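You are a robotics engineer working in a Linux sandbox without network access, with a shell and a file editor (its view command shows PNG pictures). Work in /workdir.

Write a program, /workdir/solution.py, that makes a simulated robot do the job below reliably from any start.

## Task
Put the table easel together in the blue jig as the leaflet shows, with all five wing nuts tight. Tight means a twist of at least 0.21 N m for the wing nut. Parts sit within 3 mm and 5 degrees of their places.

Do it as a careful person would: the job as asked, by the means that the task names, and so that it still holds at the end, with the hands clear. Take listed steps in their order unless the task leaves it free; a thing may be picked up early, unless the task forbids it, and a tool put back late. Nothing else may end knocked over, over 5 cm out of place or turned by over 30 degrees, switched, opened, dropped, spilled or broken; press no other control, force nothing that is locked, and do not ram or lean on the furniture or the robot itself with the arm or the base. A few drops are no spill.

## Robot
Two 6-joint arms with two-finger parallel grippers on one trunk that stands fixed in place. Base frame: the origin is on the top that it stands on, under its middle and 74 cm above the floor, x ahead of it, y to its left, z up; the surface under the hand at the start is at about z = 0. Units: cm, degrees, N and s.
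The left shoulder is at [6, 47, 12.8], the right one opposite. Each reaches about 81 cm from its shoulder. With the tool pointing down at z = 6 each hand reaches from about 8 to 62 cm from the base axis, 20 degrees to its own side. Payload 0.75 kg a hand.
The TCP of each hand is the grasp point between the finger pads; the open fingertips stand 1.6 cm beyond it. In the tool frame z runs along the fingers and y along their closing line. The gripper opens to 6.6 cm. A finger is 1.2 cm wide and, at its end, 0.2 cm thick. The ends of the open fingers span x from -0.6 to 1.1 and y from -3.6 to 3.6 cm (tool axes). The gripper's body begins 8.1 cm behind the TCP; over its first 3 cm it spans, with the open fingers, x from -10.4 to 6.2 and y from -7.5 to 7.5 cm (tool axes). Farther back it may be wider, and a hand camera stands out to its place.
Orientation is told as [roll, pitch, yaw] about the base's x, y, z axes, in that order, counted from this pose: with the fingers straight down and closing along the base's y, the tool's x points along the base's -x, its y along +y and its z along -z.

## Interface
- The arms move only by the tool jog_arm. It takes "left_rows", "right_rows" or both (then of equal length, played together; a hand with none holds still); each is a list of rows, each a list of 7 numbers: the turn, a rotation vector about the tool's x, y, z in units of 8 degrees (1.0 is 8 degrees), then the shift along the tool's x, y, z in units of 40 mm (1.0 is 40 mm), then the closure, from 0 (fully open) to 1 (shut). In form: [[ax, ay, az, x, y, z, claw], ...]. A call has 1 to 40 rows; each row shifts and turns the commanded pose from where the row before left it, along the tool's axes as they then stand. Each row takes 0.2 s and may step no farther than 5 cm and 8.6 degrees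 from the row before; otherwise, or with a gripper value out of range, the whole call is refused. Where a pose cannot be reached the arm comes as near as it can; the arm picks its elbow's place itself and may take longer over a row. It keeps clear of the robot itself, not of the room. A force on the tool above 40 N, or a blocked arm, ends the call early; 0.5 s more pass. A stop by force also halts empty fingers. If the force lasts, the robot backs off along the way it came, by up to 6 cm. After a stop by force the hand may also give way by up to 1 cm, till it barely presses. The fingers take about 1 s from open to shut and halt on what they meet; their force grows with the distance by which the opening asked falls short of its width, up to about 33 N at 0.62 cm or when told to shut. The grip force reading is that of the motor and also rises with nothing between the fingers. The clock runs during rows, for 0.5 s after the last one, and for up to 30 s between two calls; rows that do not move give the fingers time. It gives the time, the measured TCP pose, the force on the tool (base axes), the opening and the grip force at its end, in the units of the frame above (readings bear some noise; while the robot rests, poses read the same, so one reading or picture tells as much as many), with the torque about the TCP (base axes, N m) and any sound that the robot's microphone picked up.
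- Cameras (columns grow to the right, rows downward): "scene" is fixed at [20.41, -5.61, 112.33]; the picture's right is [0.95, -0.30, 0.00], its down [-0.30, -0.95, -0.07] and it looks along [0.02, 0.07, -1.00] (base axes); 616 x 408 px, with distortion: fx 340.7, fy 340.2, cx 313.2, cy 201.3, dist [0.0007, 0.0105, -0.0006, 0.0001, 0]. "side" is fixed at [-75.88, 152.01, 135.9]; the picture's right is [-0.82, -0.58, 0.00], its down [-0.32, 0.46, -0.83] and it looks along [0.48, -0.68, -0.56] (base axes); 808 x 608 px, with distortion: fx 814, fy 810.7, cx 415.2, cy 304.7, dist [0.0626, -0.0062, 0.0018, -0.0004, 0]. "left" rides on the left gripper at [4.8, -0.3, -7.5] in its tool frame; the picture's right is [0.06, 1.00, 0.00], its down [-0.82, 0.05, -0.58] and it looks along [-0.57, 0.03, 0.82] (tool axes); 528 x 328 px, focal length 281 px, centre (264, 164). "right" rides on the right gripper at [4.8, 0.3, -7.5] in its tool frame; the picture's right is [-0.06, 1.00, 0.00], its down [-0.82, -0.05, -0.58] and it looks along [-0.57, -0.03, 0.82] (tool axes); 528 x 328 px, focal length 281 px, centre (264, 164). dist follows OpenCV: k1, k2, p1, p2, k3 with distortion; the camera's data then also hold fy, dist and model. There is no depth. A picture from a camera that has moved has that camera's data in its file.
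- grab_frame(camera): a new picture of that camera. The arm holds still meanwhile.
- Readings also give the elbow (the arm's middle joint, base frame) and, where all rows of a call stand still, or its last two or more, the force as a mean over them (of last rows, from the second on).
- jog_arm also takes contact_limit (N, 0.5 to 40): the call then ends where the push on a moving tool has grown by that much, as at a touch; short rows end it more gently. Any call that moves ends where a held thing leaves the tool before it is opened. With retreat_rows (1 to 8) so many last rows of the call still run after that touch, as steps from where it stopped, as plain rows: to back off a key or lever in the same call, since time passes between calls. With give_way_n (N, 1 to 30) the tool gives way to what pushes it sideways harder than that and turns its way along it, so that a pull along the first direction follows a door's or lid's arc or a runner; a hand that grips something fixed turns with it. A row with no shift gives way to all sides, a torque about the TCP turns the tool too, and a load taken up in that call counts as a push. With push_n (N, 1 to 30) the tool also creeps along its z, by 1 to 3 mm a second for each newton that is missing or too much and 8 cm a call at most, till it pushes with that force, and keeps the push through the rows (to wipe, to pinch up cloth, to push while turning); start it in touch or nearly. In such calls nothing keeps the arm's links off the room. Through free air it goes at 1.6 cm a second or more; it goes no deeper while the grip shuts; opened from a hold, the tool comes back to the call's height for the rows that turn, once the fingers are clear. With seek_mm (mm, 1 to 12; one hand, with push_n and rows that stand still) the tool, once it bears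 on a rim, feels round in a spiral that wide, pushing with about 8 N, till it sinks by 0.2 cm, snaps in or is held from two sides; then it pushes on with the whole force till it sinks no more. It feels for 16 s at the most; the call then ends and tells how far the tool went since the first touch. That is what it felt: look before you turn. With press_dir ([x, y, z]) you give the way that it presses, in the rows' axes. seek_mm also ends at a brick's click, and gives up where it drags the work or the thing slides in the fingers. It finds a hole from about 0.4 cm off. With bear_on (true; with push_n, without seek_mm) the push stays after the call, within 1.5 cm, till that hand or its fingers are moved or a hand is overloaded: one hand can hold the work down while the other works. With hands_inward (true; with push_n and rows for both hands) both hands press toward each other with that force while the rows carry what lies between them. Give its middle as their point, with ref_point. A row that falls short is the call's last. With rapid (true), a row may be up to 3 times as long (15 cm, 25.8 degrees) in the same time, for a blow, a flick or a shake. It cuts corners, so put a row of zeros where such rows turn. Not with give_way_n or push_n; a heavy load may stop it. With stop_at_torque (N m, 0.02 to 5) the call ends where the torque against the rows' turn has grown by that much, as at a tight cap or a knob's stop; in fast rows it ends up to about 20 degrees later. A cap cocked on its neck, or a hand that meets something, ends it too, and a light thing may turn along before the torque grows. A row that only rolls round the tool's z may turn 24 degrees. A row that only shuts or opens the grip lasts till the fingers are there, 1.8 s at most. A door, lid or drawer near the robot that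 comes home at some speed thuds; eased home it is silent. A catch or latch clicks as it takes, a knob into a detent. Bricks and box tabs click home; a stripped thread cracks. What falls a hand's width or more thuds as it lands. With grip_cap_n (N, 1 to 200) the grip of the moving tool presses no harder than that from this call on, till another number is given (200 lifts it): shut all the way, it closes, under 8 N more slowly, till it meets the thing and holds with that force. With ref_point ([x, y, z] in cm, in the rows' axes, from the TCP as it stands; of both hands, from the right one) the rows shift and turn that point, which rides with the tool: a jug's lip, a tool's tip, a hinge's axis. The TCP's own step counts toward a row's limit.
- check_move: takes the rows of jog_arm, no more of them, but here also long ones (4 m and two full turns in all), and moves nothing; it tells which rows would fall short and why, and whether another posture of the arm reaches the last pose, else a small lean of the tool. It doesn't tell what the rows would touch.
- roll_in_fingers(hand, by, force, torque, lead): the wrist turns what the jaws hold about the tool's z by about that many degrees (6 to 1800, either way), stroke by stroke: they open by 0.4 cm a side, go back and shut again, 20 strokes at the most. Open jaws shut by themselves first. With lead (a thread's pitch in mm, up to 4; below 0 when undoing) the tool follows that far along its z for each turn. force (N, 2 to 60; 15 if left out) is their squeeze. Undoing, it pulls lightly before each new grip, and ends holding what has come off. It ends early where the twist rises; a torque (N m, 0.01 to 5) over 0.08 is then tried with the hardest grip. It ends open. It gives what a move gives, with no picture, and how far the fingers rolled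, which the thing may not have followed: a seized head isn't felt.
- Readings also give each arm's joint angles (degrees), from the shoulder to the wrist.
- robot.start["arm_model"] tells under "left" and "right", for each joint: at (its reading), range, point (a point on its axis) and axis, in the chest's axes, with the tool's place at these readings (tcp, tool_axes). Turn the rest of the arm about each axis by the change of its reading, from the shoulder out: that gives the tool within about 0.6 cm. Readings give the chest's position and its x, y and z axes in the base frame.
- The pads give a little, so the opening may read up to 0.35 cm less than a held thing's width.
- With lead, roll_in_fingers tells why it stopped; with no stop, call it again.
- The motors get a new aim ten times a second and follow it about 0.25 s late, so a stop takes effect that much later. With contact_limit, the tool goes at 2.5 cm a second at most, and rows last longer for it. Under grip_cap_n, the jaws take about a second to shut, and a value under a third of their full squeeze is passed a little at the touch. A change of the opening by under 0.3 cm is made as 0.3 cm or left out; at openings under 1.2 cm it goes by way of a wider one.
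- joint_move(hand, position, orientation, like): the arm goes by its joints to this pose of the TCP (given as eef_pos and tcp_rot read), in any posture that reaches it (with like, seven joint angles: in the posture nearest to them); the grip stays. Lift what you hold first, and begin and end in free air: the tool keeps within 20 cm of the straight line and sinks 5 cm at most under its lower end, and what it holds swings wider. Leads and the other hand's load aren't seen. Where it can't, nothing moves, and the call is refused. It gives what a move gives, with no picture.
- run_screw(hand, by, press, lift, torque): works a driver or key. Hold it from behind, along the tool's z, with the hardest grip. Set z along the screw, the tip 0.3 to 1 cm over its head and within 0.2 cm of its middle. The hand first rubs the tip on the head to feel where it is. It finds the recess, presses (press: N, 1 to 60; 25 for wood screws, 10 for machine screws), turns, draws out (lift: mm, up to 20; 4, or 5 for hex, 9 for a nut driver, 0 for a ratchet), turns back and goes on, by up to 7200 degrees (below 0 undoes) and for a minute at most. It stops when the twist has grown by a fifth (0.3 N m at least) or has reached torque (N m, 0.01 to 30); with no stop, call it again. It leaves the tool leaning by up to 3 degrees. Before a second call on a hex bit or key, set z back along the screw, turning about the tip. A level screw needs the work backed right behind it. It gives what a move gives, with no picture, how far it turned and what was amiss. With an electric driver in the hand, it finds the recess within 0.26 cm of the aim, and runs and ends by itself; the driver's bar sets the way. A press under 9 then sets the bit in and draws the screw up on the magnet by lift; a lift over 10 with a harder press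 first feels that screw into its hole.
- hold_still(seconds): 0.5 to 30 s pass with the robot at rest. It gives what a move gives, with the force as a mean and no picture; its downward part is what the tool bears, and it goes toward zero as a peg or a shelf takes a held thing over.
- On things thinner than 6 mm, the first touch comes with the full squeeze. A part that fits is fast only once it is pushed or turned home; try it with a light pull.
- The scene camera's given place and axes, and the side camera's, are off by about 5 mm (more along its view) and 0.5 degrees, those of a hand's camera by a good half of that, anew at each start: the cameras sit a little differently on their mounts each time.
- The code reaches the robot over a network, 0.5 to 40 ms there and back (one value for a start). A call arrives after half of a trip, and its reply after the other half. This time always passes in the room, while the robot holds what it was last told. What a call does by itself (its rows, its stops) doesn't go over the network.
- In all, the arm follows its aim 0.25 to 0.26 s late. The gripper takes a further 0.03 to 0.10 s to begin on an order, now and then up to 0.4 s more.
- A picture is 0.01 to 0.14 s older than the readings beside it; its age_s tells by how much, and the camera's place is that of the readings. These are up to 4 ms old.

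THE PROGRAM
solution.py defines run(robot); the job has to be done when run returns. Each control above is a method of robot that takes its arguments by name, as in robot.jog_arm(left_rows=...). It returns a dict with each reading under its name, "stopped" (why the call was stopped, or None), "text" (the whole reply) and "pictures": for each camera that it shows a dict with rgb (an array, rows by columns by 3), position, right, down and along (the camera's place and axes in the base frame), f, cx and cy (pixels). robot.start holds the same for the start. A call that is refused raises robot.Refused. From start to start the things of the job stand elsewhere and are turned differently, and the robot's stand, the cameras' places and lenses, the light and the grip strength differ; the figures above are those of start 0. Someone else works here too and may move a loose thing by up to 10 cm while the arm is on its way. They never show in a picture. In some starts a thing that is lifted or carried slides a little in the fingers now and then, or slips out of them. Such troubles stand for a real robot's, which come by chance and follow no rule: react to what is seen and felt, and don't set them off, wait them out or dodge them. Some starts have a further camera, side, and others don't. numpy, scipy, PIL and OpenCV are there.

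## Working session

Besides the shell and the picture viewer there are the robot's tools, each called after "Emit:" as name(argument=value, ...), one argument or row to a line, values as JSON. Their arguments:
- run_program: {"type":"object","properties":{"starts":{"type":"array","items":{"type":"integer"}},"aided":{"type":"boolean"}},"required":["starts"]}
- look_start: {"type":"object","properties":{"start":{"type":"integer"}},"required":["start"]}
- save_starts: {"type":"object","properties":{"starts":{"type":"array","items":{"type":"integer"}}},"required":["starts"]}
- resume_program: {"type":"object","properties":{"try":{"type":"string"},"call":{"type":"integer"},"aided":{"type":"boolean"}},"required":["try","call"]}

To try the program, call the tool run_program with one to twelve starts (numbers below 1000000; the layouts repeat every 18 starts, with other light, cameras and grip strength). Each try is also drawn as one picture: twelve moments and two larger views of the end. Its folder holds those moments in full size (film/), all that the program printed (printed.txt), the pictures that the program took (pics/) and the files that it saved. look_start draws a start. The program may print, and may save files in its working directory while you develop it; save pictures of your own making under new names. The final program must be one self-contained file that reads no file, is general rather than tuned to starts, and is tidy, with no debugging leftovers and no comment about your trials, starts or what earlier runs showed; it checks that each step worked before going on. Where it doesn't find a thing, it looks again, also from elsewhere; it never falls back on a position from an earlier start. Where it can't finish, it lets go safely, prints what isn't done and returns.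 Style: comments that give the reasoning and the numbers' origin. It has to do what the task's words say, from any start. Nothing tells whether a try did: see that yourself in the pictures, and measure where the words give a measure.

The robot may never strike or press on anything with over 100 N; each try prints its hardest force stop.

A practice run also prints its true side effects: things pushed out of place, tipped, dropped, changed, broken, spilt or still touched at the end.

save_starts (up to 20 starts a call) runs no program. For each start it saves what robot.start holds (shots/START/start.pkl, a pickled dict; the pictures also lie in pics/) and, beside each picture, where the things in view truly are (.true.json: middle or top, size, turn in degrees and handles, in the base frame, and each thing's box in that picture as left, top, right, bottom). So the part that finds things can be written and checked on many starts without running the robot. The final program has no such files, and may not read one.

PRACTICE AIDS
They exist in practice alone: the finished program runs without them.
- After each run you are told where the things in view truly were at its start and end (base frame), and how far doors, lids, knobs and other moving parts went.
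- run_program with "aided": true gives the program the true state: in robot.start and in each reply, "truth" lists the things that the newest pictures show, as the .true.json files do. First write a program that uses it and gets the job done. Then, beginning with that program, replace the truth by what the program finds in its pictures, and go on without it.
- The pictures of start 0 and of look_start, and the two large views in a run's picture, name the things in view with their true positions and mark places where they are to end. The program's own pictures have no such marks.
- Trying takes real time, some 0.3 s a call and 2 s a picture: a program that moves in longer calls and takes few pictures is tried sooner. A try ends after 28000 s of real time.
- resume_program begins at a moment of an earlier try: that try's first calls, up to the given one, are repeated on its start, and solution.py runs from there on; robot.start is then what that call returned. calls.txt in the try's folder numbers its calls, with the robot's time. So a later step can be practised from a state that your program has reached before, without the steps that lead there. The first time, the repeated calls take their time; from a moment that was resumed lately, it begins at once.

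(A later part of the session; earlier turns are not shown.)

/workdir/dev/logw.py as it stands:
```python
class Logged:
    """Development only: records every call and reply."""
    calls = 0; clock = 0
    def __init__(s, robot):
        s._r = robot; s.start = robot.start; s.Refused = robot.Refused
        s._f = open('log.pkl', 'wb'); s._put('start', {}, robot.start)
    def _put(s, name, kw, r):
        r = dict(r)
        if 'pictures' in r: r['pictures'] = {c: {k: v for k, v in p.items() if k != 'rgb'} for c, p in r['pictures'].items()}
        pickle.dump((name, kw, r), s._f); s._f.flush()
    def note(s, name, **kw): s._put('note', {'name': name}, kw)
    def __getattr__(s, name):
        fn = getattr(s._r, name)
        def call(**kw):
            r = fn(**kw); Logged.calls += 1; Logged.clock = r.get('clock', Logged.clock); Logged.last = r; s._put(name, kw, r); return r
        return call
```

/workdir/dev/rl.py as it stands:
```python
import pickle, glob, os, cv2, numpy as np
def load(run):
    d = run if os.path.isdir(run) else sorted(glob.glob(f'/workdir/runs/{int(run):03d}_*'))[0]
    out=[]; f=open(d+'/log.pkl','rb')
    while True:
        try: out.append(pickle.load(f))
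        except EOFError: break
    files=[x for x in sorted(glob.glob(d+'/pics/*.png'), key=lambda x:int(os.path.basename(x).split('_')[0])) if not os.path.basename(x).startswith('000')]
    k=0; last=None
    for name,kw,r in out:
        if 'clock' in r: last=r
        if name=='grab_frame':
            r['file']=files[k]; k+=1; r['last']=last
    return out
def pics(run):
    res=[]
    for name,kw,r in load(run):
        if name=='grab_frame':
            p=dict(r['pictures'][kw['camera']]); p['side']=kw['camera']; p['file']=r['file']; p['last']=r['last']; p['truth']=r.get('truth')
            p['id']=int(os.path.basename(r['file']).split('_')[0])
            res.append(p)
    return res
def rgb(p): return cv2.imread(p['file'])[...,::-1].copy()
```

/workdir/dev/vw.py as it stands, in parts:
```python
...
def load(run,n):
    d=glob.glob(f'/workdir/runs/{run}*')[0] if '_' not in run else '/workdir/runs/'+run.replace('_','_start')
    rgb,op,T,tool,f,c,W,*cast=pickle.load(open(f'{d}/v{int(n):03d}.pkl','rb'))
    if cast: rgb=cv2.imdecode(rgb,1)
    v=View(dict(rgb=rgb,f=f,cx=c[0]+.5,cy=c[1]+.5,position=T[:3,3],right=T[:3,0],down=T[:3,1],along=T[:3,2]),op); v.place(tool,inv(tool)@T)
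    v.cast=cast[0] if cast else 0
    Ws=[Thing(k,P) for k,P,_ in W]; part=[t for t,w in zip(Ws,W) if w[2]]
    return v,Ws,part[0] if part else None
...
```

```bash
cd /workdir; cat dev/d.py dev/e7.py dev/build.py dev/lg.py dev/vw.py; cat runs/027_start7/notes.txt | cut -c1-260
```

```text
import os,time
np.set_printoptions(precision=2,suppress=True,linewidth=220)
_notes=open('notes.txt','w'); _B=[None]; _n=[0]
NAME={'picture ledge':'ledge','head rail':'head rail','easel leg':'leg','easel mast':'mast','hinged prop':'prop','thick washer':'washer','wing nut':'nut','rail board':'rail board','leg board':'leg board','easel jig':'jig'}
def _fmt(k,v):
    if isinstance(v,np.ndarray) and v.shape==(6,): v=np.r_[v[:3],v[3:]/DEG]
    if isinstance(v,np.ndarray): return k+'='+','.join(f'{x:.2f}' for x in v.ravel())
    return f'{k}={v:.2f}' if isinstance(v,float) else f'{k}={v}'
def dump(view,part=None):
    _n[0]+=1; W=_B[0].world(part)+([part] if part else [])
    pickle.dump((cv2.imencode('.png',view.rgb)[1],view.opening,view.T,view.tool,view.f,view.centre,[(t.kind,t.T,t is part) for t in W],view.cast),open(f'v{_n[0]:03d}.pkl','wb')); return f'#{_n[0]}'
def note(what,part=None,view=None,fit=None,**kw):
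    s=f'[{Logged.calls}|{Logged.clock:.0f}s] {what} '+(part.kind+' ' if part else '')
    if fit is not None: s+=f'{fit.score:.2f}/{fit.count} '
    if view is not None: s+=dump(view,part)+' '
    _notes.write(s+' '.join(_fmt(k,v) for k,v in kw.items())+'\n'); _notes.flush()
def true_things(truth,jigT):
    j=[t for t in truth if t['name']=='easel jig'][0]; C=jigT@inv(level(*j['centre'][:2],0,(j['yaw']+90)*DEG)); out=[]
    for t in truth:
        k=NAME.get(t['name'])
        if not k or k=='jig': continue
        yaw=(t['yaw']+(0 if k in('ledge','head rail','nut','washer') else 90))*DEG; R=turn(Z*yaw)
        if k=='nut' or t['tilt']>60: R=R@turn(X*t['tilt']*DEG)
        m=SHAPES[k].middle.copy()
        if k=='prop': m=np.array([-1.02,0,.4])
        if k=='rail board': m[2]=.95
        out.append(Thing(k,C@pose(np.array(t['centre'])-R@m,R)))
    return out
def layout_truth(n):
    import json,glob
    T={}
    for f in glob.glob(f'/workdir/shots/{n}/pics/000_*.true.json'):
        for t in json.load(open(f))['things']: T[t['name'],tuple(t['centre'])]=t
    if n==7:
        for t in pickle.load(open('/workdir/dev/truth7.pkl','rb')): T[t['name'],tuple(t['centre'])]=t
    if not any(k[0]=='easel jig' for k in T): T[0]=dict(name='easel jig',yaw=-90,tilt=0,centre=(35.5,-6.6,2) if n in(2,3,7,16) else (35.5,-1.6,2) if n in(4,13,15,17) else (25.5,-6.6,2) if n in(9,10,14) else (30.5,-1.6,2))
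    return list(T.values())
def seed(b,robot):
    th=true_things(layout_truth(int(os.getcwd().split('start')[-1].split('_')[0])%18),b.jig.T)
    b.boards=[t for t in th if 'board' in t.kind]; b.loose=[t for t in th if 'board' not in t.kind]
def checkpoint(b,name):
    st={k:v for k,v in b.__dict__.items() if k not in('arms','left','right','busy','room','part','hold')}
    st['_arms']={a.side:{k:v for k,v in a.__dict__.items() if k not in('robot','room')} for a in b.arms}; st['_busy']=[a.side for a in b.busy]; st['_room']=b.room.jig
    def enc(v):
        if isinstance(v,Thing): return ('Thing',id(v),v.kind,v.T)
        if isinstance(v,list): return [enc(x) for x in v]
        if isinstance(v,dict): return {k:enc(x) for k,x in v.items()}
        return v
    st['_n']=_n[0]
    pickle.dump(enc(st),open(f'ck_{name}.pkl','wb')); note('CHECKPOINT '+name)
def restore(b,path):
    seen={}
    def dec(v):
        if isinstance(v,tuple) and len(v)==4 and isinstance(v[0],str) and v[0]=='Thing': return seen.setdefault(v[1],Thing(v[2],v[3]))
        if isinstance(v,list): return [dec(x) for x in v]
        if isinstance(v,dict): return {k:dec(x) for k,x in v.items()}
        return v
    st=dec(pickle.load(open(path,'rb')))
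    for a in b.arms: a.__dict__.update(st['_arms'][a.side])
    b.busy={a for a in b.arms if a.side in st['_busy']}; b.room.jig=st['_room']
    b.__dict__.update({k:v for k,v in st.items() if k[0]!='_'})
def run(robot):
    import traceback
    if not {'left','right'}<=set(robot.start.get('pictures',{})): robot.start['pictures']=pickle.load(open('/workdir/shots/0/start.pkl','rb'))['pictures']
    robot=Logged(robot); b=_B[0]=Job(robot); t0=time.time()
    try: main(b,robot)
    except Exception: _notes.write(traceback.format_exc(limit=-3))
    note('end',real=time.time()-t0)
def tr(name,near,r=3):
    for t in Logged.last.get('truth') or []:
        if name in(t['name'],NAME.get(t['name'])) and norm(np.array(t['centre'][:2])-near[:2])<r: return f"{t['centre']}y{t['yaw']}t{t['tilt']}".replace(' ','')
def nominal(b):
    for t in b.built:
        if t.kind in('ledge','head rail'):
            x,z=(LEDGE_X,PLATE) if t.kind=='ledge' else (HEAD_X,RISER); t.T=level(x,0,z,90*DEG)
    J=level(*b.jig.T[:2,3],0,heading(b.jig.T[:3,0])); old=b.jig.T; b.jig.T=J
    for t in b.built:
        if t.kind in('ledge','head rail'): t.T=J@t.T
    for t in b.built:
        if t.kind in('leg','mast','prop'): t.T=b.slat_seat(int(np.sign(round(app(inv(J),t.T[:3,3])[1]/4))),SLAT*(t.kind=='prop'))
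def truth_now(b,kind):
    n=int(os.getcwd().split('start')[-1].split('_')[0])%18
    j=[t for t in layout_truth(n) if t['name']=='easel jig']
    return [t for t in true_things(j+[t for t in Logged.last.get('truth') or [] if t['name']!='easel jig'],b.jig.T) if t.kind==kind]
def why_route(a,route,points):
    aims=np.array(a.course(route,3)); q=joints_of(a.side,aims); sw=app(a.as_true(aims),points); o=~a.room.open_at(sw)
    return f"q{np.flatnonzero(((q<LOWEST)|(q>HIGHEST)).any(0))} wall{sw[o][:1].round()} head{a.room.relief.headroom(sw,1).min():.1f}"
def main(b,robot):
    b.prepare(); checkpoint(b,'0')
    rest(b,0)
def rest(b,first):
    for k,(name,step,*args) in enumerate(b.steps()):
        if k<first: continue
        if not b.attempt(name,step,*args):
            note('GAVE UP',step=name); b.free_hands()
            if k<7: break
        else: checkpoint(b,str(k+1))
    b.use(None)
import sys,glob
parts=sorted(glob.glob('/workdir/src/*.py'))
src=''.join(open(f).read() for f in parts)
open('/workdir/dev/core.py','w').write(src)
if len(sys.argv)>1 and sys.argv[1]!='core':
    if sys.argv[1]!='final':
        src+='\n'+open('/workdir/dev/logw.py').read().replace('class Logged','import pickle\nclass Logged')
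        for x in sys.argv[1:]: src+='\n'+open(f'/workdir/dev/{x}.py').read()
    open('/workdir/solution.py','w').write(src)
    compile(src,'solution.py','exec')
"""lg.py run first last [side]: per-call readings"""
import sys,pickle,numpy as np
from core import *
np.set_printoptions(precision=2,suppress=True,linewidth=220)
def calls(run):
    f=open('/workdir/runs/'+run.replace('_','_start')+'/log.pkl','rb'); k=-1
    while True:
        try: n,kw,r=pickle.load(f)
        except EOFError: return
        k+=1; yield k,n,kw,r
def read(r,s):
    ro,p,y=np.array(r[s+'_tcp_rot'])*DEG; return pose(r[s+'_eef_pos'],turn(Z*y)@turn(Y*p)@turn(X*ro)@DOWN)
if __name__=='__main__':
    a,b=int(sys.argv[2]),int(sys.argv[3]); step=int(sys.argv[4]) if len(sys.argv)>4 else 1
    for k,n,kw,r in calls(sys.argv[1]):
        if k>b: break
        if k<a or (k-a)%step: continue
        if n!='jog_arm': print(k,n,[(t['name'][:6],t['centre'],t.get('yaw')) for t in r.get('truth') or [] if t['name']=='easel jig' or t['centre'][2]>6.2]); continue
        s='left' if 'left_rows' in kw else 'right'; R=np.array(kw[s+'_rows'])
        print(k,len(R),np.array(r[s+'_eef_pos']),'F',np.array(r[s+'_force']),'M',r[s+'_ft_torque'][2],'op',r[s+'_opening'],'q5 %.0f'%(joints_of(s,read(r,s))[5]/DEG),'d',R[:,3:6].sum(0)*4,(r['stopped'] or '')[:50])
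"""vw.py cols scale run:n[,n..][@x0,y0,x1,y1] ...   overlays of noted views (n- = no dots)"""
from off import *
def load(run,n):
    d=glob.glob(f'/workdir/runs/{run}*')[0] if '_' not in run else '/workdir/runs/'+run.replace('_','_start')
    rgb,op,T,tool,f,c,W,*cast=pickle.load(open(f'{d}/v{int(n):03d}.pkl','rb'))
    if cast: rgb=cv2.imdecode(rgb,1)
    v=View(dict(rgb=rgb,f=f,cx=c[0]+.5,cy=c[1]+.5,position=T[:3,3],right=T[:3,0],down=T[:3,1],along=T[:3,2]),op); v.place(tool,inv(tool)@T)
    v.cast=cast[0] if cast else 0
    Ws=[Thing(k,P) for k,P,_ in W]; part=[t for t,w in zip(Ws,W) if w[2]]
    return v,Ws,part[0] if part else None
if __name__=='__main__':
    cols,s=int(sys.argv[1]),float(sys.argv[2]); ims=[]
    for a in sys.argv[3:]:
        a,_,box_=a.partition('@'); run,ns=a.split(':')
        for n in ns.split(','):
            v,W,p=load(run,n.rstrip('-')); im=draw(v,[] if n[-1]=='-' else W,W,s)
            if box_: x0,y0,x1,y1=(int(float(x)*s) for x in box_.split(',')); im=im[y0:y1,x0:x1].copy()
            cv2.putText(im,run+':'+n,(3,12),0,.45,(0,255,255)); ims.append(im)
    grid(ims,cols)
[14|23s] calibrated scores=0.82,0.99,0.88,0.91,0.88,0.83,0.99 misfit=0.66 jig=34.25,-6.09
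[22|33s] board rail board 0.80/557 share=0.8900265097618103 p=38.38,-38.33,0.92 yaw=-0.61
[22|33s] oblong #1 share=0.76 p=31.24,-35.11,2.00 yaw=6.00
[26|41s] is head rail #3 p=31.45,-35.07,2.88 tilt=0.05 all=hea0.71 led0.16 hea0.15 led0.15 second=#2
[26|41s] oblong #4 share=0.48 p=37.24,-21.36,2.00 yaw=2.00
[30|48s] is ledge #6 p=37.39,-21.30,0.98 tilt=89.68 all=led0.67 led0.60 led0.40 led0.37 second=#5
[30|48s] lumps at=29,-49,1 28,-44,1 19,-32,0 43,-48,1 38,-47,1
[44|72s] calibrated scores=0.90,1.00,0.96,0.98,0.92,0.94,0.99 misfit=0.68 jig=34.25,-6.09
[52|83s] board leg board 0.81/412 share=0.8809959888458252 p=34.31,28.22,0.54 yaw=3.11
[52|83s] oblong #7 share=0.88 p=34.24,36.64,2.00 yaw=4.00
[56|91s] is leg #9 p=33.84,36.67,1.65 tilt=0.03 all=leg0.91 leg0.48 pro0.34 pro0.33 second=#8
[56|91s] oblong #10 share=0.86 p=34.49,31.14,2.00 yaw=4.00
[60|100s] is leg #12 p=34.14,31.05,1.63 tilt=0.20 all=leg0.89 leg0.42 pro0.38 pro0.36 second=#11
[60|100s] oblong #13 share=0.83 p=36.49,18.39,2.00 yaw=22.00
[64|108s] is prop #15 p=36.44,18.28,1.52 tilt=0.12 all=pro0.86 pro0.51 mas0.26 mas0.24 second=#14
[64|108s] oblong #16 share=0.75 p=33.99,25.39,2.00 yaw=4.00
[68|115s] is mast #18 p=34.51,25.49,1.64 tilt=0.30 all=mas0.82 mas0.32 second=#17
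[68|115s] CHECKPOINT 0 
[68|115s] shift ledge arm=right cost=3.01 at=2.53,1.77,1.70 lean=0.32 then=0.00 rest=90.00 to=34.25,-6.09,2.60 w=3.40 open=4.20
[71|124s] hover ledge 0.51/91 #19 marks=0.43 moved=-0.03,0.10,0.01
[87|139s] gripped ledge short=0.04 opening=3.55 miss=0.00,-0.04,-0.00,-0.08,0.22,-0.06 pressed=0.10 F=6.60
[103|163s] laid ledge short=-0.17 pressed=0.17 opening=3.34 F=6.90
[105|166s] shift ledge arm=right cost=0.51 at=0.00,0.96,5.00 lean=50.42 then=40.00 rest=0.00 to=34.25,-6.09,4.25 w=0.50 open=2.30
[106|168s] TROUBLE step=the ledge why=the right arm was stopped: stopped in row 3 (right hand): the held thing left the tool; the commanded pose is 
[114|181s] still? ledge rating=0.83 moved=1.36
[114|181s] oblong #20 share=0.52 p=34.48,-6.04,4.50 yaw=88.00
[118|189s] is ledge #22 p=33.21,-5.90,2.56 tilt=90.31 all=led0.62 led0.59 led0.39 led0.26 second=#21
[118|189s] shift ledge arm=right cost=0.91 at=-0.00,0.90,5.24 lean=35.31 then=55.00 rest=0.00 to=34.25,-6.09,4.25 w=0.50 open=2.30
[120|196s] hover ledge 0.77/173 #23 marks=0.58 moved=0.15,0.03,-0.01
[137|213s] gripped ledge short=0.02 opening=0.50 miss=-0.01,-0.05,0.04,-0.38,0.43,-0.23 pressed=0.04 F=4.40
[151|234s] laid ledge short=0.02 pressed=0.00 opening=0.50 F=3.70
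[153|236s] plan ledge arm=right cost=0.00 at=1.33,0.00,3.57 lean=0.00 then=0.00 rest=0.00 to=25.25,-6.23,4.25 w=2.00 open=3.80
[155|242s] hover ledge 0.94/106 #24 marks=0.86 moved=-0.21,-0.02,0.00
[172|258s] gripped ledge short=-0.01 opening=1.94 miss=-0.13,-0.13,0.04,0.03,0.10,0.19 pressed=0.36 F=6.60
[175|263s] held ledge 0.93/75 #25 marks=0.81 G=-0.29,-0.00,0.07,-0.01,-0.27,0.24
[186|272s] held ledge 0.94/65 #26 marks=0.87 G=-0.14,-0.00,0.01,0.00,0.32,-0.01
[199|284s] lowered ledge short=0.30 miss=-0.00,-0.11,-0.30,-0.25,0.58,0.10 force=2.00,4.50,13.20 pressed=0.28
[205|294s] placed ledge 0.90/147 #28 off=0.49 gap=0.04,-0.40,0.20,-0.45,0.19,0.22 second=#27 tr=[26.5,-7.0,4.7]y90.0t2
[205|294s] TROUBLE step=the ledge why=the ledge is not in its seat
[213|307s] still? ledge rating=0.79 moved=0.14
[213|307s] plan ledge arm=right cost=0.00 at=1.33,0.00,3.57 lean=0.49 then=0.00 rest=0.00 to=25.25,-6.23,4.25 w=2.00 open=3.80
[215|310s] hover ledge 0.87/89 #29 marks=0.71 moved=-0.04,-0.18,0.00
[232|326s] gripped ledge short=-0.05 opening=1.94 miss=-0.10,-0.16,0.09,0.13,0.08,-0.07 pressed=0.15 F=4.60
[235|330s] held ledge 0.77/74 #30 marks=0.31 G=-0.41,-0.01,-0.09,-0.04,0.86,-0.17
[247|340s] held ledge 0.82/65 #31 marks=0.43 G=-0.09,-0.01,-0.05,0.04,0.42,-0.06
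[261|353s] lowered ledge short=0.30 miss=0.01,-0.07,-0.30,0.01,0.43,-0.17 force=2.90,5.60,11.30 pressed=0.27
[267|363s] placed ledge 0.88/146 #33 off=0.42 gap=0.01,-0.24,0.26,-0.47,0.23,0.14 second=#32 tr=[26.5,-6.9,4.7]y90.0t2
[267|363s] TROUBLE step=the ledge why=the ledge is not in its seat
[275|376s] still? ledge rating=0.84 moved=0.12
[275|376s] plan ledge arm=right cost=0.06 at=-1.33,0.00,3.57 lean=0.52 then=0.00 rest=0.00 to=25.25,-6.23,4.25 w=2.00 open=3.80
[277|384s] hover ledge 0.85/95 #34 marks=0.57 moved=-0.02,-0.40,0.05
[294|400s] gripped ledge short=-0.03 opening=1.94 miss=-0.02,0.04,0.04,-0.25,0.43,0.13 pressed=0.00 F=6.70
[297|409s] held ledge 0.92/73 #35 marks=0.81 G=-0.13,-0.01,-0.03,-0.01,-0.01,-0.06
[308|418s] held ledge 0.94/66 #36 marks=0.87 G=0.06,-0.00,-0.02,-0.00,-0.12,-0.05
[323|432s] lowered ledge short=0.27 miss=0.01,-0.03,-0.27,-0.39,0.37,-0.04 force=2.10,3.80,13.00 pressed=0.26
[329|442s] placed ledge 0.90/230 #38 off=0.69 gap=0.00,-0.46,0.35,-0.83,0.05,-0.13 second=#37 tr=[26.5,-7.0,4.7]y-90.0t2
[329|442s] TROUBLE step=the ledge why=the ledge is not in its seat
[337|454s] still? ledge rating=0.75 moved=0.13
[337|454s] plan ledge arm=left cost=0.08 at=1.15,0.00,3.69 lean=10.83 then=10.00 rest=0.00 to=25.25,-6.23,4.25 w=2.00 open=3.80
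[340|463s] hover ledge 0.85/89 #39 marks=0.64 moved=-0.03,-0.45,0.00
[358|480s] gripped ledge short=-0.06 opening=1.94 miss=-0.01,0.05,0.23,-0.04,0.25,0.02 pressed=0.33 F=6.00
[361|484s] held ledge 0.76/82 #40 marks=0.43 G=-0.23,0.00,0.06,0.05,-0.94,0.05
[362|484s] held ledge 0.70/82 #41 marks=0.25 G=-0.06,0.01,0.03,-0.09,-0.58,0.07
[378|499s] lowered ledge short=0.29 miss=-0.02,0.13,-0.29,0.66,0.35,-0.07 force=5.60,-14.20,8.30 pressed=1.62
[384|509s] placed ledge 0.75/226 #43 off=0.68 gap=0.09,0.45,0.27,1.19,-0.97,-0.17 second=#42 tr=[26.6,-6.1,4.7]y-90.0t2
[384|509s] TROUBLE step=the ledge why=the ledge is not in its seat
[392|522s] still? ledge rating=0.62 moved=0.11
[392|522s] plan ledge arm=right cost=0.06 at=1.50,0.00,3.57 lean=11.22 then=10.00 rest=0.00 to=25.25,-6.23,4.25 w=2.00 open=3.80
[395|530s] hover ledge 0.84/92 #44 marks=0.61 moved=0.03,0.15,0.03
[413|547s] gripped ledge short=-0.03 opening=1.94 miss=0.09,0.19,0.36,0.28,0.00,0.10 pressed=0.00 F=1.60
[416|556s] held ledge 1.00/50 #45 marks=1.00 G=-0.23,0.00,-0.05,0.02,1.63,-0.05
[422|560s] held ledge 0.94/50 #46 marks=1.00 G=-0.01,0.00,-0.02,0.00,0.26,-0.00
[441|578s] lowered ledge short=0.31 miss=-0.02,-0.07,-0.31,-1.07,0.31,-0.07 force=0.80,3.20,8.80 pressed=1.23
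[447|588s] placed ledge 0.90/148 #48 off=0.46 gap=0.06,-0.29,0.24,-0.47,0.17,0.38 second=#47 tr=[26.5,-6.9,4.7]y90.0t2
[447|588s] TROUBLE step=the ledge why=the ledge is not in its seat
[455|601s] still? ledge rating=0.73 moved=0.16
[455|601s] plan ledge arm=right cost=0.15 at=2.83,0.00,3.57 lean=0.50 then=0.00 rest=0.00 to=25.25,-6.23,4.25 w=2.00 open=3.80
[457|604s] hover ledge 0.78/80 #49 marks=0.50 moved=-0.01,-0.10,-0.02
[474|620s] gripped ledge short=-0.03 opening=1.94 miss=0.03,0.05,0.19,-0.12,0.23,0.05 pressed=0.00 F=5.60
[477|624s] held ledge 0.79/75 #50 marks=0.45 G=-0.37,-0.01,-0.08,-0.02,0.70,0.03
[487|632s] held ledge 0.88/64 #51 marks=0.63 G=-0.17,-0.00,-0.03,-0.00,0.68,-0.00
[502|646s] lowered ledge short=0.27 miss=-0.00,-0.11,-0.27,-0.16,0.30,-0.16 force=-0.10,2.70,8.40 pressed=0.33
[508|656s] placed ledge 0.93/148 #53 off=0.46 gap=0.07,-0.32,0.21,-0.47,0.24,0.40 second=#52 tr=[26.6,-6.9,4.7]y90.0t2
[508|656s] TROUBLE step=the ledge why=the ledge is not in its seat
[508|656s] GAVE UP step=the ledge
[511|662s] end real=810.74
```

```bash
cd /workdir/dev; python build.py core; python vw.py 2 1.5 027_7:24,25,26,26-,27,28; grep -h "held ledge\|placed ledge\|lowered ledge\|hover ledge" ../runs/02[2-7]*/notes.txt | cut -c1-170 | head -60
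```

```text
[71|110s] hover ledge 0.94/106 #19 marks=0.89 moved=-0.33,-0.24,0.11
[90|131s] held ledge 0.52/90 #20 marks=0.61 G=0.09,0.00,0.14,0.05,1.53,0.14
[98|137s] held ledge 0.66/85 #21 marks=0.68 G=-0.14,0.03,0.13,0.08,-0.48,0.23
[111|149s] lowered ledge short=1.26 miss=-0.01,-0.09,-1.26,-0.69,0.17,-0.07 force=3.60,5.50,12.50 pressed=0.81
[113|151s] held ledge 0.70/82 #22 marks=0.50 G=0.01,-0.01,0.18,-0.07,0.63,-0.12
[114|151s] held ledge 0.69/83 #23 marks=0.43 G=-0.09,-0.01,0.11,-0.02,-0.54,-0.08
[133|169s] lowered ledge short=0.72 miss=0.05,0.02,-0.72,-0.41,0.28,0.13 force=1.20,4.00,8.10 pressed=1.12
[135|170s] held ledge 0.72/85 #24 marks=0.25 G=-0.05,-0.02,0.11,0.06,-0.45,0.01
[148|182s] held ledge 0.88/88 #25 marks=0.68 G=-0.06,-0.00,0.03,0.00,-0.68,0.01
[164|196s] lowered ledge short=0.67 miss=-0.05,-0.11,-0.67,-0.53,-0.14,0.35 force=1.20,2.10,8.70 pressed=0.52
[166|198s] held ledge 0.84/85 #26 marks=0.54 G=-0.16,0.00,0.01,-0.02,-0.50,0.07
[173|204s] held ledge 0.83/86 #27 marks=0.57 G=-0.01,0.00,0.01,-0.04,-0.04,0.01
[194|223s] lowered ledge short=0.26 miss=0.07,-0.09,-0.26,-0.69,0.21,0.13 force=0.60,1.20,10.60 pressed=1.28
[200|233s] placed ledge 0.87/141 #30 off=0.10 gap=-0.03,-0.03,0.04,0.19,-0.00,0.16 second=#29 tr=[21.5,-1.6,4.3]y-90.0t0
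[71|113s] hover ledge 0.68/104 #19 marks=0.75 moved=-0.22,-0.01,0.09
[91|135s] held ledge 0.72/74 #20 marks=0.35 G=-0.16,0.01,0.14,-0.12,-0.88,-0.08
[98|141s] held ledge 0.73/75 #21 marks=0.20 G=-0.05,0.00,0.06,-0.06,-0.34,-0.04
[112|154s] lowered ledge short=0.54 miss=-0.00,-0.07,-0.54,-0.29,-0.03,0.30 force=-2.20,-4.30,10.80 pressed=0.52
[114|156s] held ledge 0.68/69 #22 marks=0.06 G=-0.15,0.01,0.05,-0.04,-3.38,0.20
[115|156s] held ledge 0.73/71 #23 marks=0.25 G=-0.06,-0.00,0.02,-0.01,-0.77,0.01
[138|178s] lowered ledge short=-0.05 miss=0.09,-0.05,0.05,-0.93,0.09,-0.09 force=0.90,4.10,12.70 pressed=1.71
[144|190s] placed ledge 0.73/151 #25 off=0.03 gap=0.00,0.02,0.01,0.02,0.26,0.10 second=#24 tr=[21.5,-1.6,4.3]y90.0t0
[71|114s] hover ledge 0.61/113 #19 marks=0.79 moved=-0.30,0.02,-0.08
[91|136s] held ledge 0.70/81 #20 marks=0.28 G=0.15,-0.02,-0.10,0.01,-0.91,-0.78
[103|146s] held ledge 0.77/69 #21 marks=0.39 G=0.08,0.00,-0.03,0.02,-0.53,-0.02
[117|158s] lowered ledge short=0.33 miss=-0.05,-0.14,-0.33,-0.35,0.33,-0.14 force=1.80,4.00,11.20 pressed=0.67
[123|169s] placed ledge 0.67/151 #23 off=0.41 gap=-0.00,-0.15,0.33,-0.27,0.90,-0.06 second=#22 tr=[26.5,-1.8,4.7]y90.0t2
[133|185s] hover ledge 0.67/93 #24 marks=0.32 moved=-0.12,-0.26,0.05
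[153|204s] held ledge 0.72/85 #25 marks=0.06 G=-0.38,0.01,-0.04,-0.04,0.44,0.15
[158|208s] held ledge 0.74/76 #26 marks=0.33 G=-0.16,0.00,-0.02,0.04,0.12,0.01
[178|226s] lowered ledge short=-0.00 miss=-0.05,-0.28,-0.00,-1.03,0.42,0.01 force=2.00,6.00,9.00 pressed=1.11
[184|237s] placed ledge 0.78/146 #28 off=0.09 gap=0.03,0.05,0.05,0.11,0.54,0.03 second=#27 tr=[26.5,-1.6,4.3]y90.0t0
[71|111s] hover ledge 0.92/107 #19 marks=0.71 moved=0.08,-0.02,0.14
[90|132s] held ledge 0.78/78 #20 marks=0.35 G=-0.18,0.01,0.17,-0.05,-0.47,0.20
[99|139s] held ledge 0.81/72 #21 marks=0.40 G=-0.04,0.01,0.05,-0.09,-0.25,0.03
[112|151s] lowered ledge short=0.45 miss=-0.03,0.05,-0.45,-0.39,0.20,-0.30 force=-0.20,-0.10,11.30 pressed=0.35
[114|153s] held ledge 0.71/70 #22 marks=0.21 G=-0.47,0.01,-0.03,0.03,-3.99,-0.04
[127|164s] held ledge 0.84/70 #23 marks=0.25 G=-0.13,-0.01,0.05,-0.01,-0.84,-0.08
[140|176s] lowered ledge short=0.37 miss=-0.02,-0.24,-0.37,-0.89,0.15,-0.22 force=0.40,3.20,10.50 pressed=0.41
[146|186s] placed ledge 0.74/153 #26 off=0.10 gap=-0.01,0.03,0.08,0.04,1.10,0.02 second=#25 tr=[16.5,-6.6,4.3]y90.0t0
[71|112s] hover ledge 0.67/105 #19 marks=0.61 moved=0.44,-0.08,0.08
[91|134s] held ledge 0.67/63 #20 marks=0.35 G=-0.16,-0.00,0.15,0.05,0.89,0.12
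[98|140s] held ledge 0.82/60 #21 marks=0.50 G=-0.05,-0.01,0.06,0.04,-0.26,-0.06
[114|154s] lowered ledge short=-0.06 miss=-0.04,-0.00,0.06,-0.74,0.17,0.18 force=-0.60,-0.10,10.20 pressed=0.41
[120|164s] placed ledge 0.81/162 #24 off=0.15 gap=0.13,0.03,0.02,0.32,-1.09,-0.01 second=#23 tr=[21.5,-1.6,4.3]y-90.0t0
[71|120s] hover ledge 0.87/108 #19 marks=0.61 moved=0.10,-0.10,0.01
[90|141s] held ledge 0.78/77 #20 marks=0.37 G=-0.16,0.01,0.05,0.02,-0.10,0.01
[98|148s] held ledge 0.84/73 #21 marks=0.44 G=-0.02,0.00,0.01,0.00,-0.13,-0.01
[115|164s] lowered ledge short=-0.13 miss=0.02,-0.17,0.13,-0.29,0.38,0.02 force=2.50,7.80,13.40 pressed=0.28
[121|174s] placed ledge 0.93/120 #23 off=0.24 gap=0.03,0.11,-0.12,0.40,0.09,0.12 second=#22 tr=[21.5,-1.6,4.3]y-90.0t0
[71|122s] hover ledge 0.85/105 #19 marks=0.68 moved=-0.05,0.02,0.03
[91|145s] held ledge 0.83/75 #20 marks=0.39 G=-0.22,0.00,0.13,-0.04,-0.60,0.08
[101|154s] held ledge 0.77/66 #21 marks=0.27 G=-0.03,-0.00,0.03,-0.01,-0.16,-0.03
[115|167s] lowered ledge short=-0.08 miss=0.02,-0.14,0.08,-0.73,0.23,-0.10 force=1.50,5.90,11.00 pressed=0.32
[121|178s] placed ledge 0.88/120 #23 off=0.19 gap=-0.00,0.07,-0.15,0.09,0.24,0.29 second=#22 tr=[21.5,-1.6,4.3]y90.0t0
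[71|120s] hover ledge 0.86/106 #19 marks=0.64 moved=0.03,-0.03,0.03
[91|142s] held ledge 0.72/79 #20 marks=0.35 G=-0.23,0.00,0.08,0.01,-0.36,0.06
[101|150s] held ledge 0.82/74 #21 marks=0.50 G=-0.04,-0.00,0.02,0.02,-0.09,-0.01
[118|166s] lowered ledge short=-0.09 miss=0.01,-0.16,0.09,-0.27,0.42,-0.01 force=0.10,-0.60,11.10 pressed=0.36
[124|176s] placed ledge 0.92/120 #23 off=0.20 gap=0.05,0.04,-0.18,-0.09,-0.42,0.10 second=#22 tr=[16.5,-6.6,4.3]y90.0t0
```

View /workdir/v/a.png

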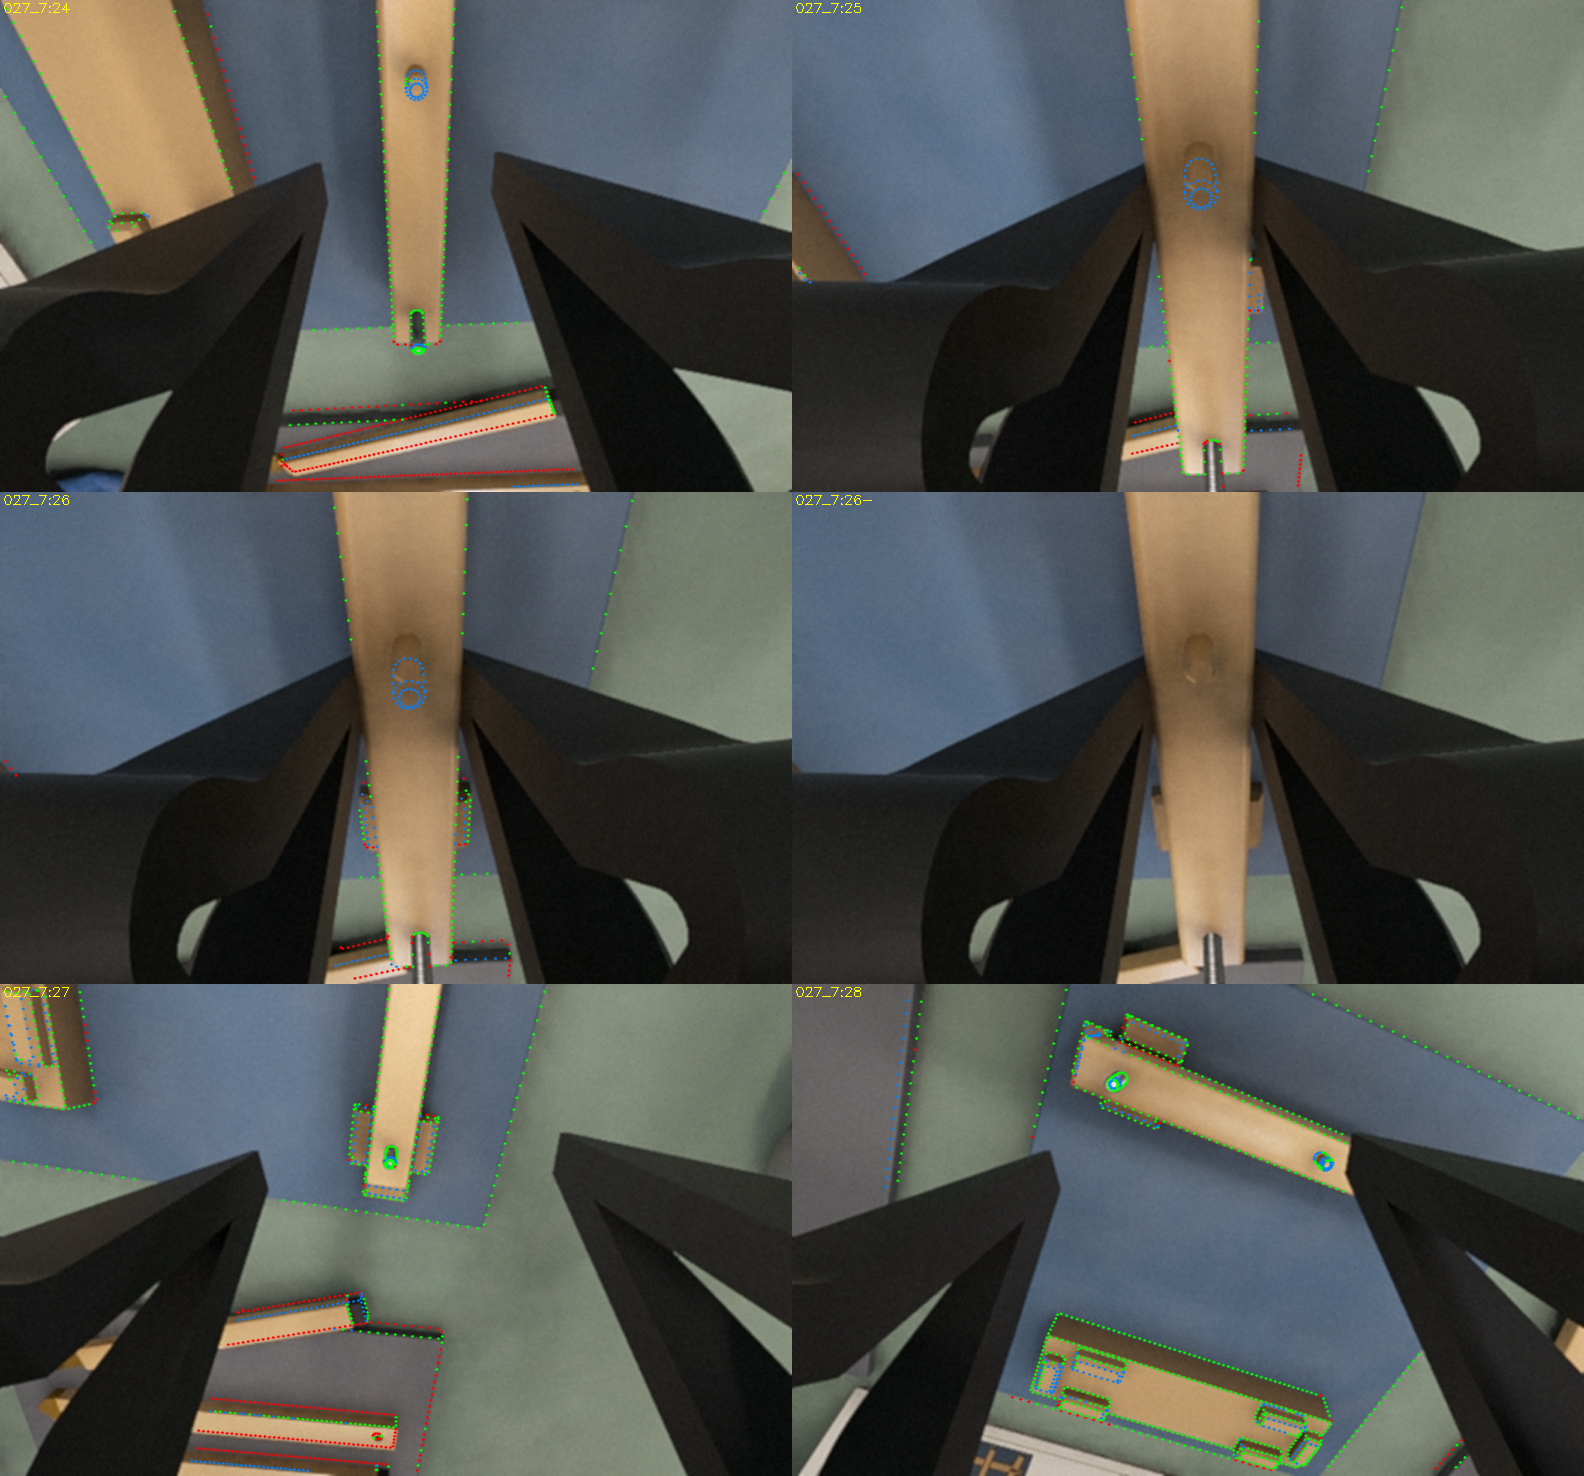

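```bash
cd /workdir/dev; grep -h "head rail" ../runs/027_start14/notes.txt | cut -c1-200 | head -30; python - <<'E'
import json,glob
for n in range(18):
    for s in ('left','right'):
        d=json.load(open(f'/workdir/shots/{n}/pics/000_{s}.json'))
        if n<2 or 'dist' in d: print(n,s,{k:v for k,v in d.items() if k in('f','cx','cy','dist','fy')})
E
cat off.py
```

```text
[26|42s] is head rail #3 p=28.66,-35.65,2.91 tilt=0.06 all=hea0.84 hea0.20 led0.19 hea0.15 second=#2
[124|176s] plan head rail arm=right cost=0.00 at=1.33,0.00,1.92 lean=0.06 then=0.00 rest=0.00 to=34.69,-5.92,5.65 w=2.20 open=4.00
[126|181s] hover head rail 0.86/119 #24 marks=0.72 moved=0.06,-0.07,0.03
[143|197s] gripped head rail short=-0.02 opening=2.09 miss=-0.01,-0.00,0.07,0.24,0.24,0.04 pressed=0.04 F=4.40
[146|203s] held head rail 0.57/79 #25 marks=0.61 G=0.06,-0.02,-0.16,0.02,-0.29,-0.38
[157|213s] held head rail 0.55/74 #26 marks=0.61 G=0.06,0.03,-0.08,-0.16,0.31,0.12
[168|223s] lowered head rail short=0.61 miss=-0.00,0.06,-0.61,0.49,0.03,-0.14 force=-1.10,-1.40,9.10 pressed=0.29
[170|225s] held head rail 0.72/74 #27 marks=0.76 G=0.03,0.02,-0.03,0.02,-1.60,0.02
[181|234s] held head rail 0.64/74 #28 marks=0.67 G=-0.01,0.01,0.00,-0.08,-0.15,0.11
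[199|250s] lowered head rail short=0.80 miss=0.01,-0.05,-0.80,-0.57,0.28,-0.02 force=2.20,4.20,11.70 pressed=0.99
[201|252s] held head rail 0.72/72 #29 marks=0.76 G=-0.01,0.01,0.02,-0.18,-1.55,0.22
[214|263s] held head rail 0.71/73 #30 marks=0.74 G=-0.02,0.01,0.02,-0.10,-0.13,0.08
[225|273s] lowered head rail short=0.73 miss=0.03,-0.02,-0.73,-0.55,0.31,-0.01 force=0.60,0.30,9.50 pressed=0.51
[227|275s] held head rail 0.72/74 #31 marks=0.78 G=-0.00,0.00,0.01,-0.06,-0.93,0.08
[240|286s] held head rail 0.72/72 #32 marks=0.78 G=-0.01,0.00,0.01,-0.04,-0.13,0.04
[252|297s] lowered head rail short=0.67 miss=0.04,0.07,-0.67,-0.40,0.16,0.18 force=-0.90,-1.50,10.70 pressed=0.41
[254|299s] held head rail 0.68/72 #33 marks=0.74 G=-0.01,0.00,0.01,-0.05,-0.70,-0.02
[265|308s] held head rail 0.75/72 #34 marks=0.81 G=-0.01,0.00,0.01,0.05,-0.05,0.03
[279|321s] lowered head rail short=0.69 miss=0.05,0.03,-0.69,-0.35,0.31,0.20 force=1.20,3.00,9.40 pressed=0.64
[281|323s] held head rail 0.70/74 #35 marks=0.78 G=0.01,-0.00,-0.01,-0.03,-0.81,0.00
[295|335s] held head rail 0.73/71 #36 marks=0.80 G=-0.00,-0.00,0.01,0.05,-0.07,-0.04
[307|346s] lowered head rail short=0.80 miss=0.06,-0.13,-0.80,-0.52,0.17,0.11 force=0.40,4.20,11.80 pressed=0.56
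[308|348s] TROUBLE step=the head rail why=the head rail does not go into its seat
[324|366s] laid head rail short=-0.07 pressed=0.27 opening=2.09 F=19.70
[334|381s] still? head rail rating=0.60 moved=0.08
[334|381s] plan head rail arm=right cost=0.00 at=-1.33,0.00,1.92 lean=6.49 then=0.00 rest=0.00 to=34.69,-5.92,5.65 w=2.20 open=4.00
[336|386s] hover head rail 0.62/124 #37 marks=0.26 moved=0.31,-0.05,-0.00
[353|402s] gripped head rail short=0.02 opening=2.09 miss=0.03,0.01,0.08,0.25,0.16,-0.01 pressed=0.05 F=4.00
[357|413s] held head rail 0.58/84 #38 marks=0.48 G=-0.09,0.02,-0.07,-0.05,-4.46,0.26
[361|416s] held head rail 0.57/74 #39 marks=0.50 G=-0.02,0.01,0.02,-0.10,-0.23,0.03
0 left {'f': 281.4, 'cx': 264.0, 'cy': 164.0}
0 right {'f': 281.4, 'cx': 264.0, 'cy': 164.0}
1 left {'f': 281.4, 'cx': 264.0, 'cy': 164.0}
1 right {'f': 281.4, 'cx': 264.0, 'cy': 164.0}
import sys,glob,os; sys.path.insert(0,'/workdir/dev')
os.environ['OMP_NUM_THREADS']='1'
from core import *
import rl,pickle,time
np.set_printoptions(precision=2,suppress=True,linewidth=200)
SURV=['/workdir/runs/009_start7']+sorted(glob.glob('/workdir/runs/010_*'),key=lambda s:int(s.split('start')[1]))
def fake(run):
    L=rl.load(run); st=L[0][2]
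    for p in st['pictures'].values(): p['rgb']=np.zeros((328,528,3),np.uint8)
    class Rb: start=st
    room=Room(); A={s:Arm(Rb,s,room) for s in ('left','right')}
    V={'left':[],'right':[]}; truth={}
    for p in rl.pics(run):
        if p['side'] not in A: continue
        p['rgb']=rl.rgb(p); v=View(p,p['last'][p['side']+'_opening']); v.id=p['id']; v.truth=p['truth']; A[p['side']].settle_view(v); V[p['side']].append(v)
        for t in p['truth'] or []: truth[(t['name'],tuple(np.round(t['centre'])))]=t
    return A,V,list(truth.values())
def draw(view,things,world=None,s=2,found=None):
    im=cv2.resize(view.rgb[...,::-1],None,fx=s,fy=s,interpolation=cv2.INTER_CUBIC)
    for t in things:
        o=Outline(view,t,world if world is not None else things)
        if not len(o.points): continue
        miss,w,_,P=o.measure(3)
        for u,m,ww,pl in zip((view.pixel(P)+.5)*s-.5,miss,w,o.plain):
            cv2.circle(im,(int(round(u[0]*16)),int(round(u[1]*16))),12,(0,255,0) if abs(m)<1 and ww>.25 else (255,128,0) if pl else (0,0,255),-1,cv2.LINE_AA,4)
    return im
def grid(ims,cols,out='/workdir/v/a.png'):
    h=max(i.shape[0] for i in ims); w=max(i.shape[1] for i in ims); M=np.zeros((-(-len(ims)//cols)*h,cols*w,3),np.uint8)
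    for k,i in enumerate(ims): M[k//cols*h:k//cols*h+i.shape[0],k%cols*w:k%cols*w+i.shape[1]]=i
    cv2.imwrite(out,M)
NAME={'picture ledge':'ledge','head rail':'head rail','easel leg':'leg','easel mast':'mast','hinged prop':'prop','thick washer':'washer','wing nut':'nut','rail board':'rail board','leg board':'leg board','easel jig':'jig'}
def true_things(truth,jigT):
    j=[t for t in truth if t['name']=='easel jig'][0]; C=jigT@inv(level(*j['centre'][:2],0,(j['yaw']+90)*DEG)); out=[]
    for t in truth:
        k=NAME.get(t['name'])
        if not k: continue
        yaw=(t['yaw']+(0 if k in('ledge','head rail','nut','washer') else 90))*DEG; R=turn(Z*yaw)
        if k=='nut' or t['tilt']>60: R=R@turn(X*t['tilt']*DEG)
        m=SHAPES[k].middle.copy()
        if k=='prop': m=np.array([-1.02,0,.4])
        if k=='rail board': m[2]=.95
        th=Thing(k,C@pose(np.array(t['centre'])-R@m,R)); th.tilt=t['tilt']; out.append(th)
    return out
def calibrated(run):
    A,V,truth=fake(run); cal,J=pickle.load(open('/workdir/dev/cal.pkl','rb'))[run]
    for s in A:
        A[s].offsets,A[s].shift,A[s].mount=cal[s]
        for v in V[s]: A[s].settle_view(v)
    return A,V,true_things(truth,J),Thing('jig',J)
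def crop(view,point,things,world=None,half=2.4,size=240,text='',dots=True):
    c=view.pixel(point); h=view.f*half/app(inv(view.T),point)[2]; s=size/2/h
    im=cv2.warpAffine(view.rgb[...,::-1],np.array([[-s,0,size/2+s*c[0]],[0,-s,size/2+s*c[1]]]),(size,size),flags=cv2.INTER_CUBIC)
    for t in things if dots else []:
        o=Outline(view,t,world if world is not None else things)
        if not len(o.points): continue
        miss,w,_,P=o.measure(3)
        for u,m,ww,pl in zip(size/2-(view.pixel(P)-c)*s,miss,w,o.plain):
            cv2.circle(im,(int(round(u[0]*16)),int(round(u[1]*16))),16,(0,255,0) if abs(m)<1 and ww>.25 else (255,128,0) if pl else (0,0,255),-1,cv2.LINE_AA,4)
    cv2.putText(im,text,(3,12),0,.4,(0,255,255)); return im
def geofit(make,p,sets,rs,sig=0.3,doubt=(.3,.3,.3,10,10,10)):
    """sets: list of (thing, [views], world); each view gets its own small shift."""
    from scipy.spatial import cKDTree
    p=np.array(p,float); p0=p.copy()
    for r in rs:
        sh=make(p); key=lambda s:np.c_[s.edges[:,:3],0.2*(s.edges[:,6:9]+s.edges[:,9:12]),s.owner]; D=[]
        for e in np.eye(len(p)):
            s1=make(p+1e-4*e); d,i=cKDTree(key(s1)).query(key(sh)); dd=(s1.edges[i,:3]-sh.edges[:,:3])/1e-4; dd[d>1e-3]=0; D.append(dd)
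        D=np.array(D); H=np.eye(len(p))/sig**2; b=H@(p0-p); tot=[]
        for th,vs,W in sets:
            th.shape=sh; Fit([(v,th) for v in vs],W,doubt,(r,r)); n=len(p); N=n+6+3*len(vs); rows=[]
            for k,v in enumerate(vs):
                o=Outline(v,th,W)
                if not len(o.points): continue
                m,w,g,P=o.measure(r); J=np.zeros((len(m),N)); J[:,:n]=np.einsum('kij,ij->ik',D[:,o.index]@th.T[:3,:3].T,g); J[:,n:n+3]=g; J[:,n+3:n+6]=np.cross(P-th.middle,g); J[:,n+6+3*k:n+9+3*k]=-g; rows.append((J,m,w))
            J,m,w0=map(np.concatenate,zip(*rows)); Pr=np.diag(np.r_[np.full(n,1e4),1/(np.array(doubt)*[1,1,1,DEG,DEG,DEG])**2,np.full(3*len(vs),1/.04**2)]); d=np.zeros(N)
            for _ in range(4): w=w0/(1+((m-J@d)*4/r)**2); d=np.linalg.solve(Pr+(J.T*w)@J,(J.T*w)@m)
            Pr[:n,:n]=0; A=Pr+(J.T*w)@J; g=(J.T*w)@m; K=A[:n,n:]@np.linalg.inv(A[n:,n:]); H+=A[:n,:n]-K@A[n:,:n]; b+=g[:n]-K@g[n:]
            th.T=moved(th.T,d[n:n+6],th.middle)
            for k,v in enumerate(vs): v.T=moved(v.T,d[n+6+3*k:n+9+3*k])
            tot.append((abs(m-J@d)<.7)[w0>.2].mean())
        p+=np.linalg.solve(H,b); print(r,np.mean(tot).round(2),np.round(p,2))
    return p
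```

```bash
cd /workdir/dev; python vw.py 2 4 027_7:26-@190,60,370,200 027_7:26-@190,200,370,328 027_7:28-@160,10,340,150 027_7:27-@180,50,360,190
```

```text
(no output)
```

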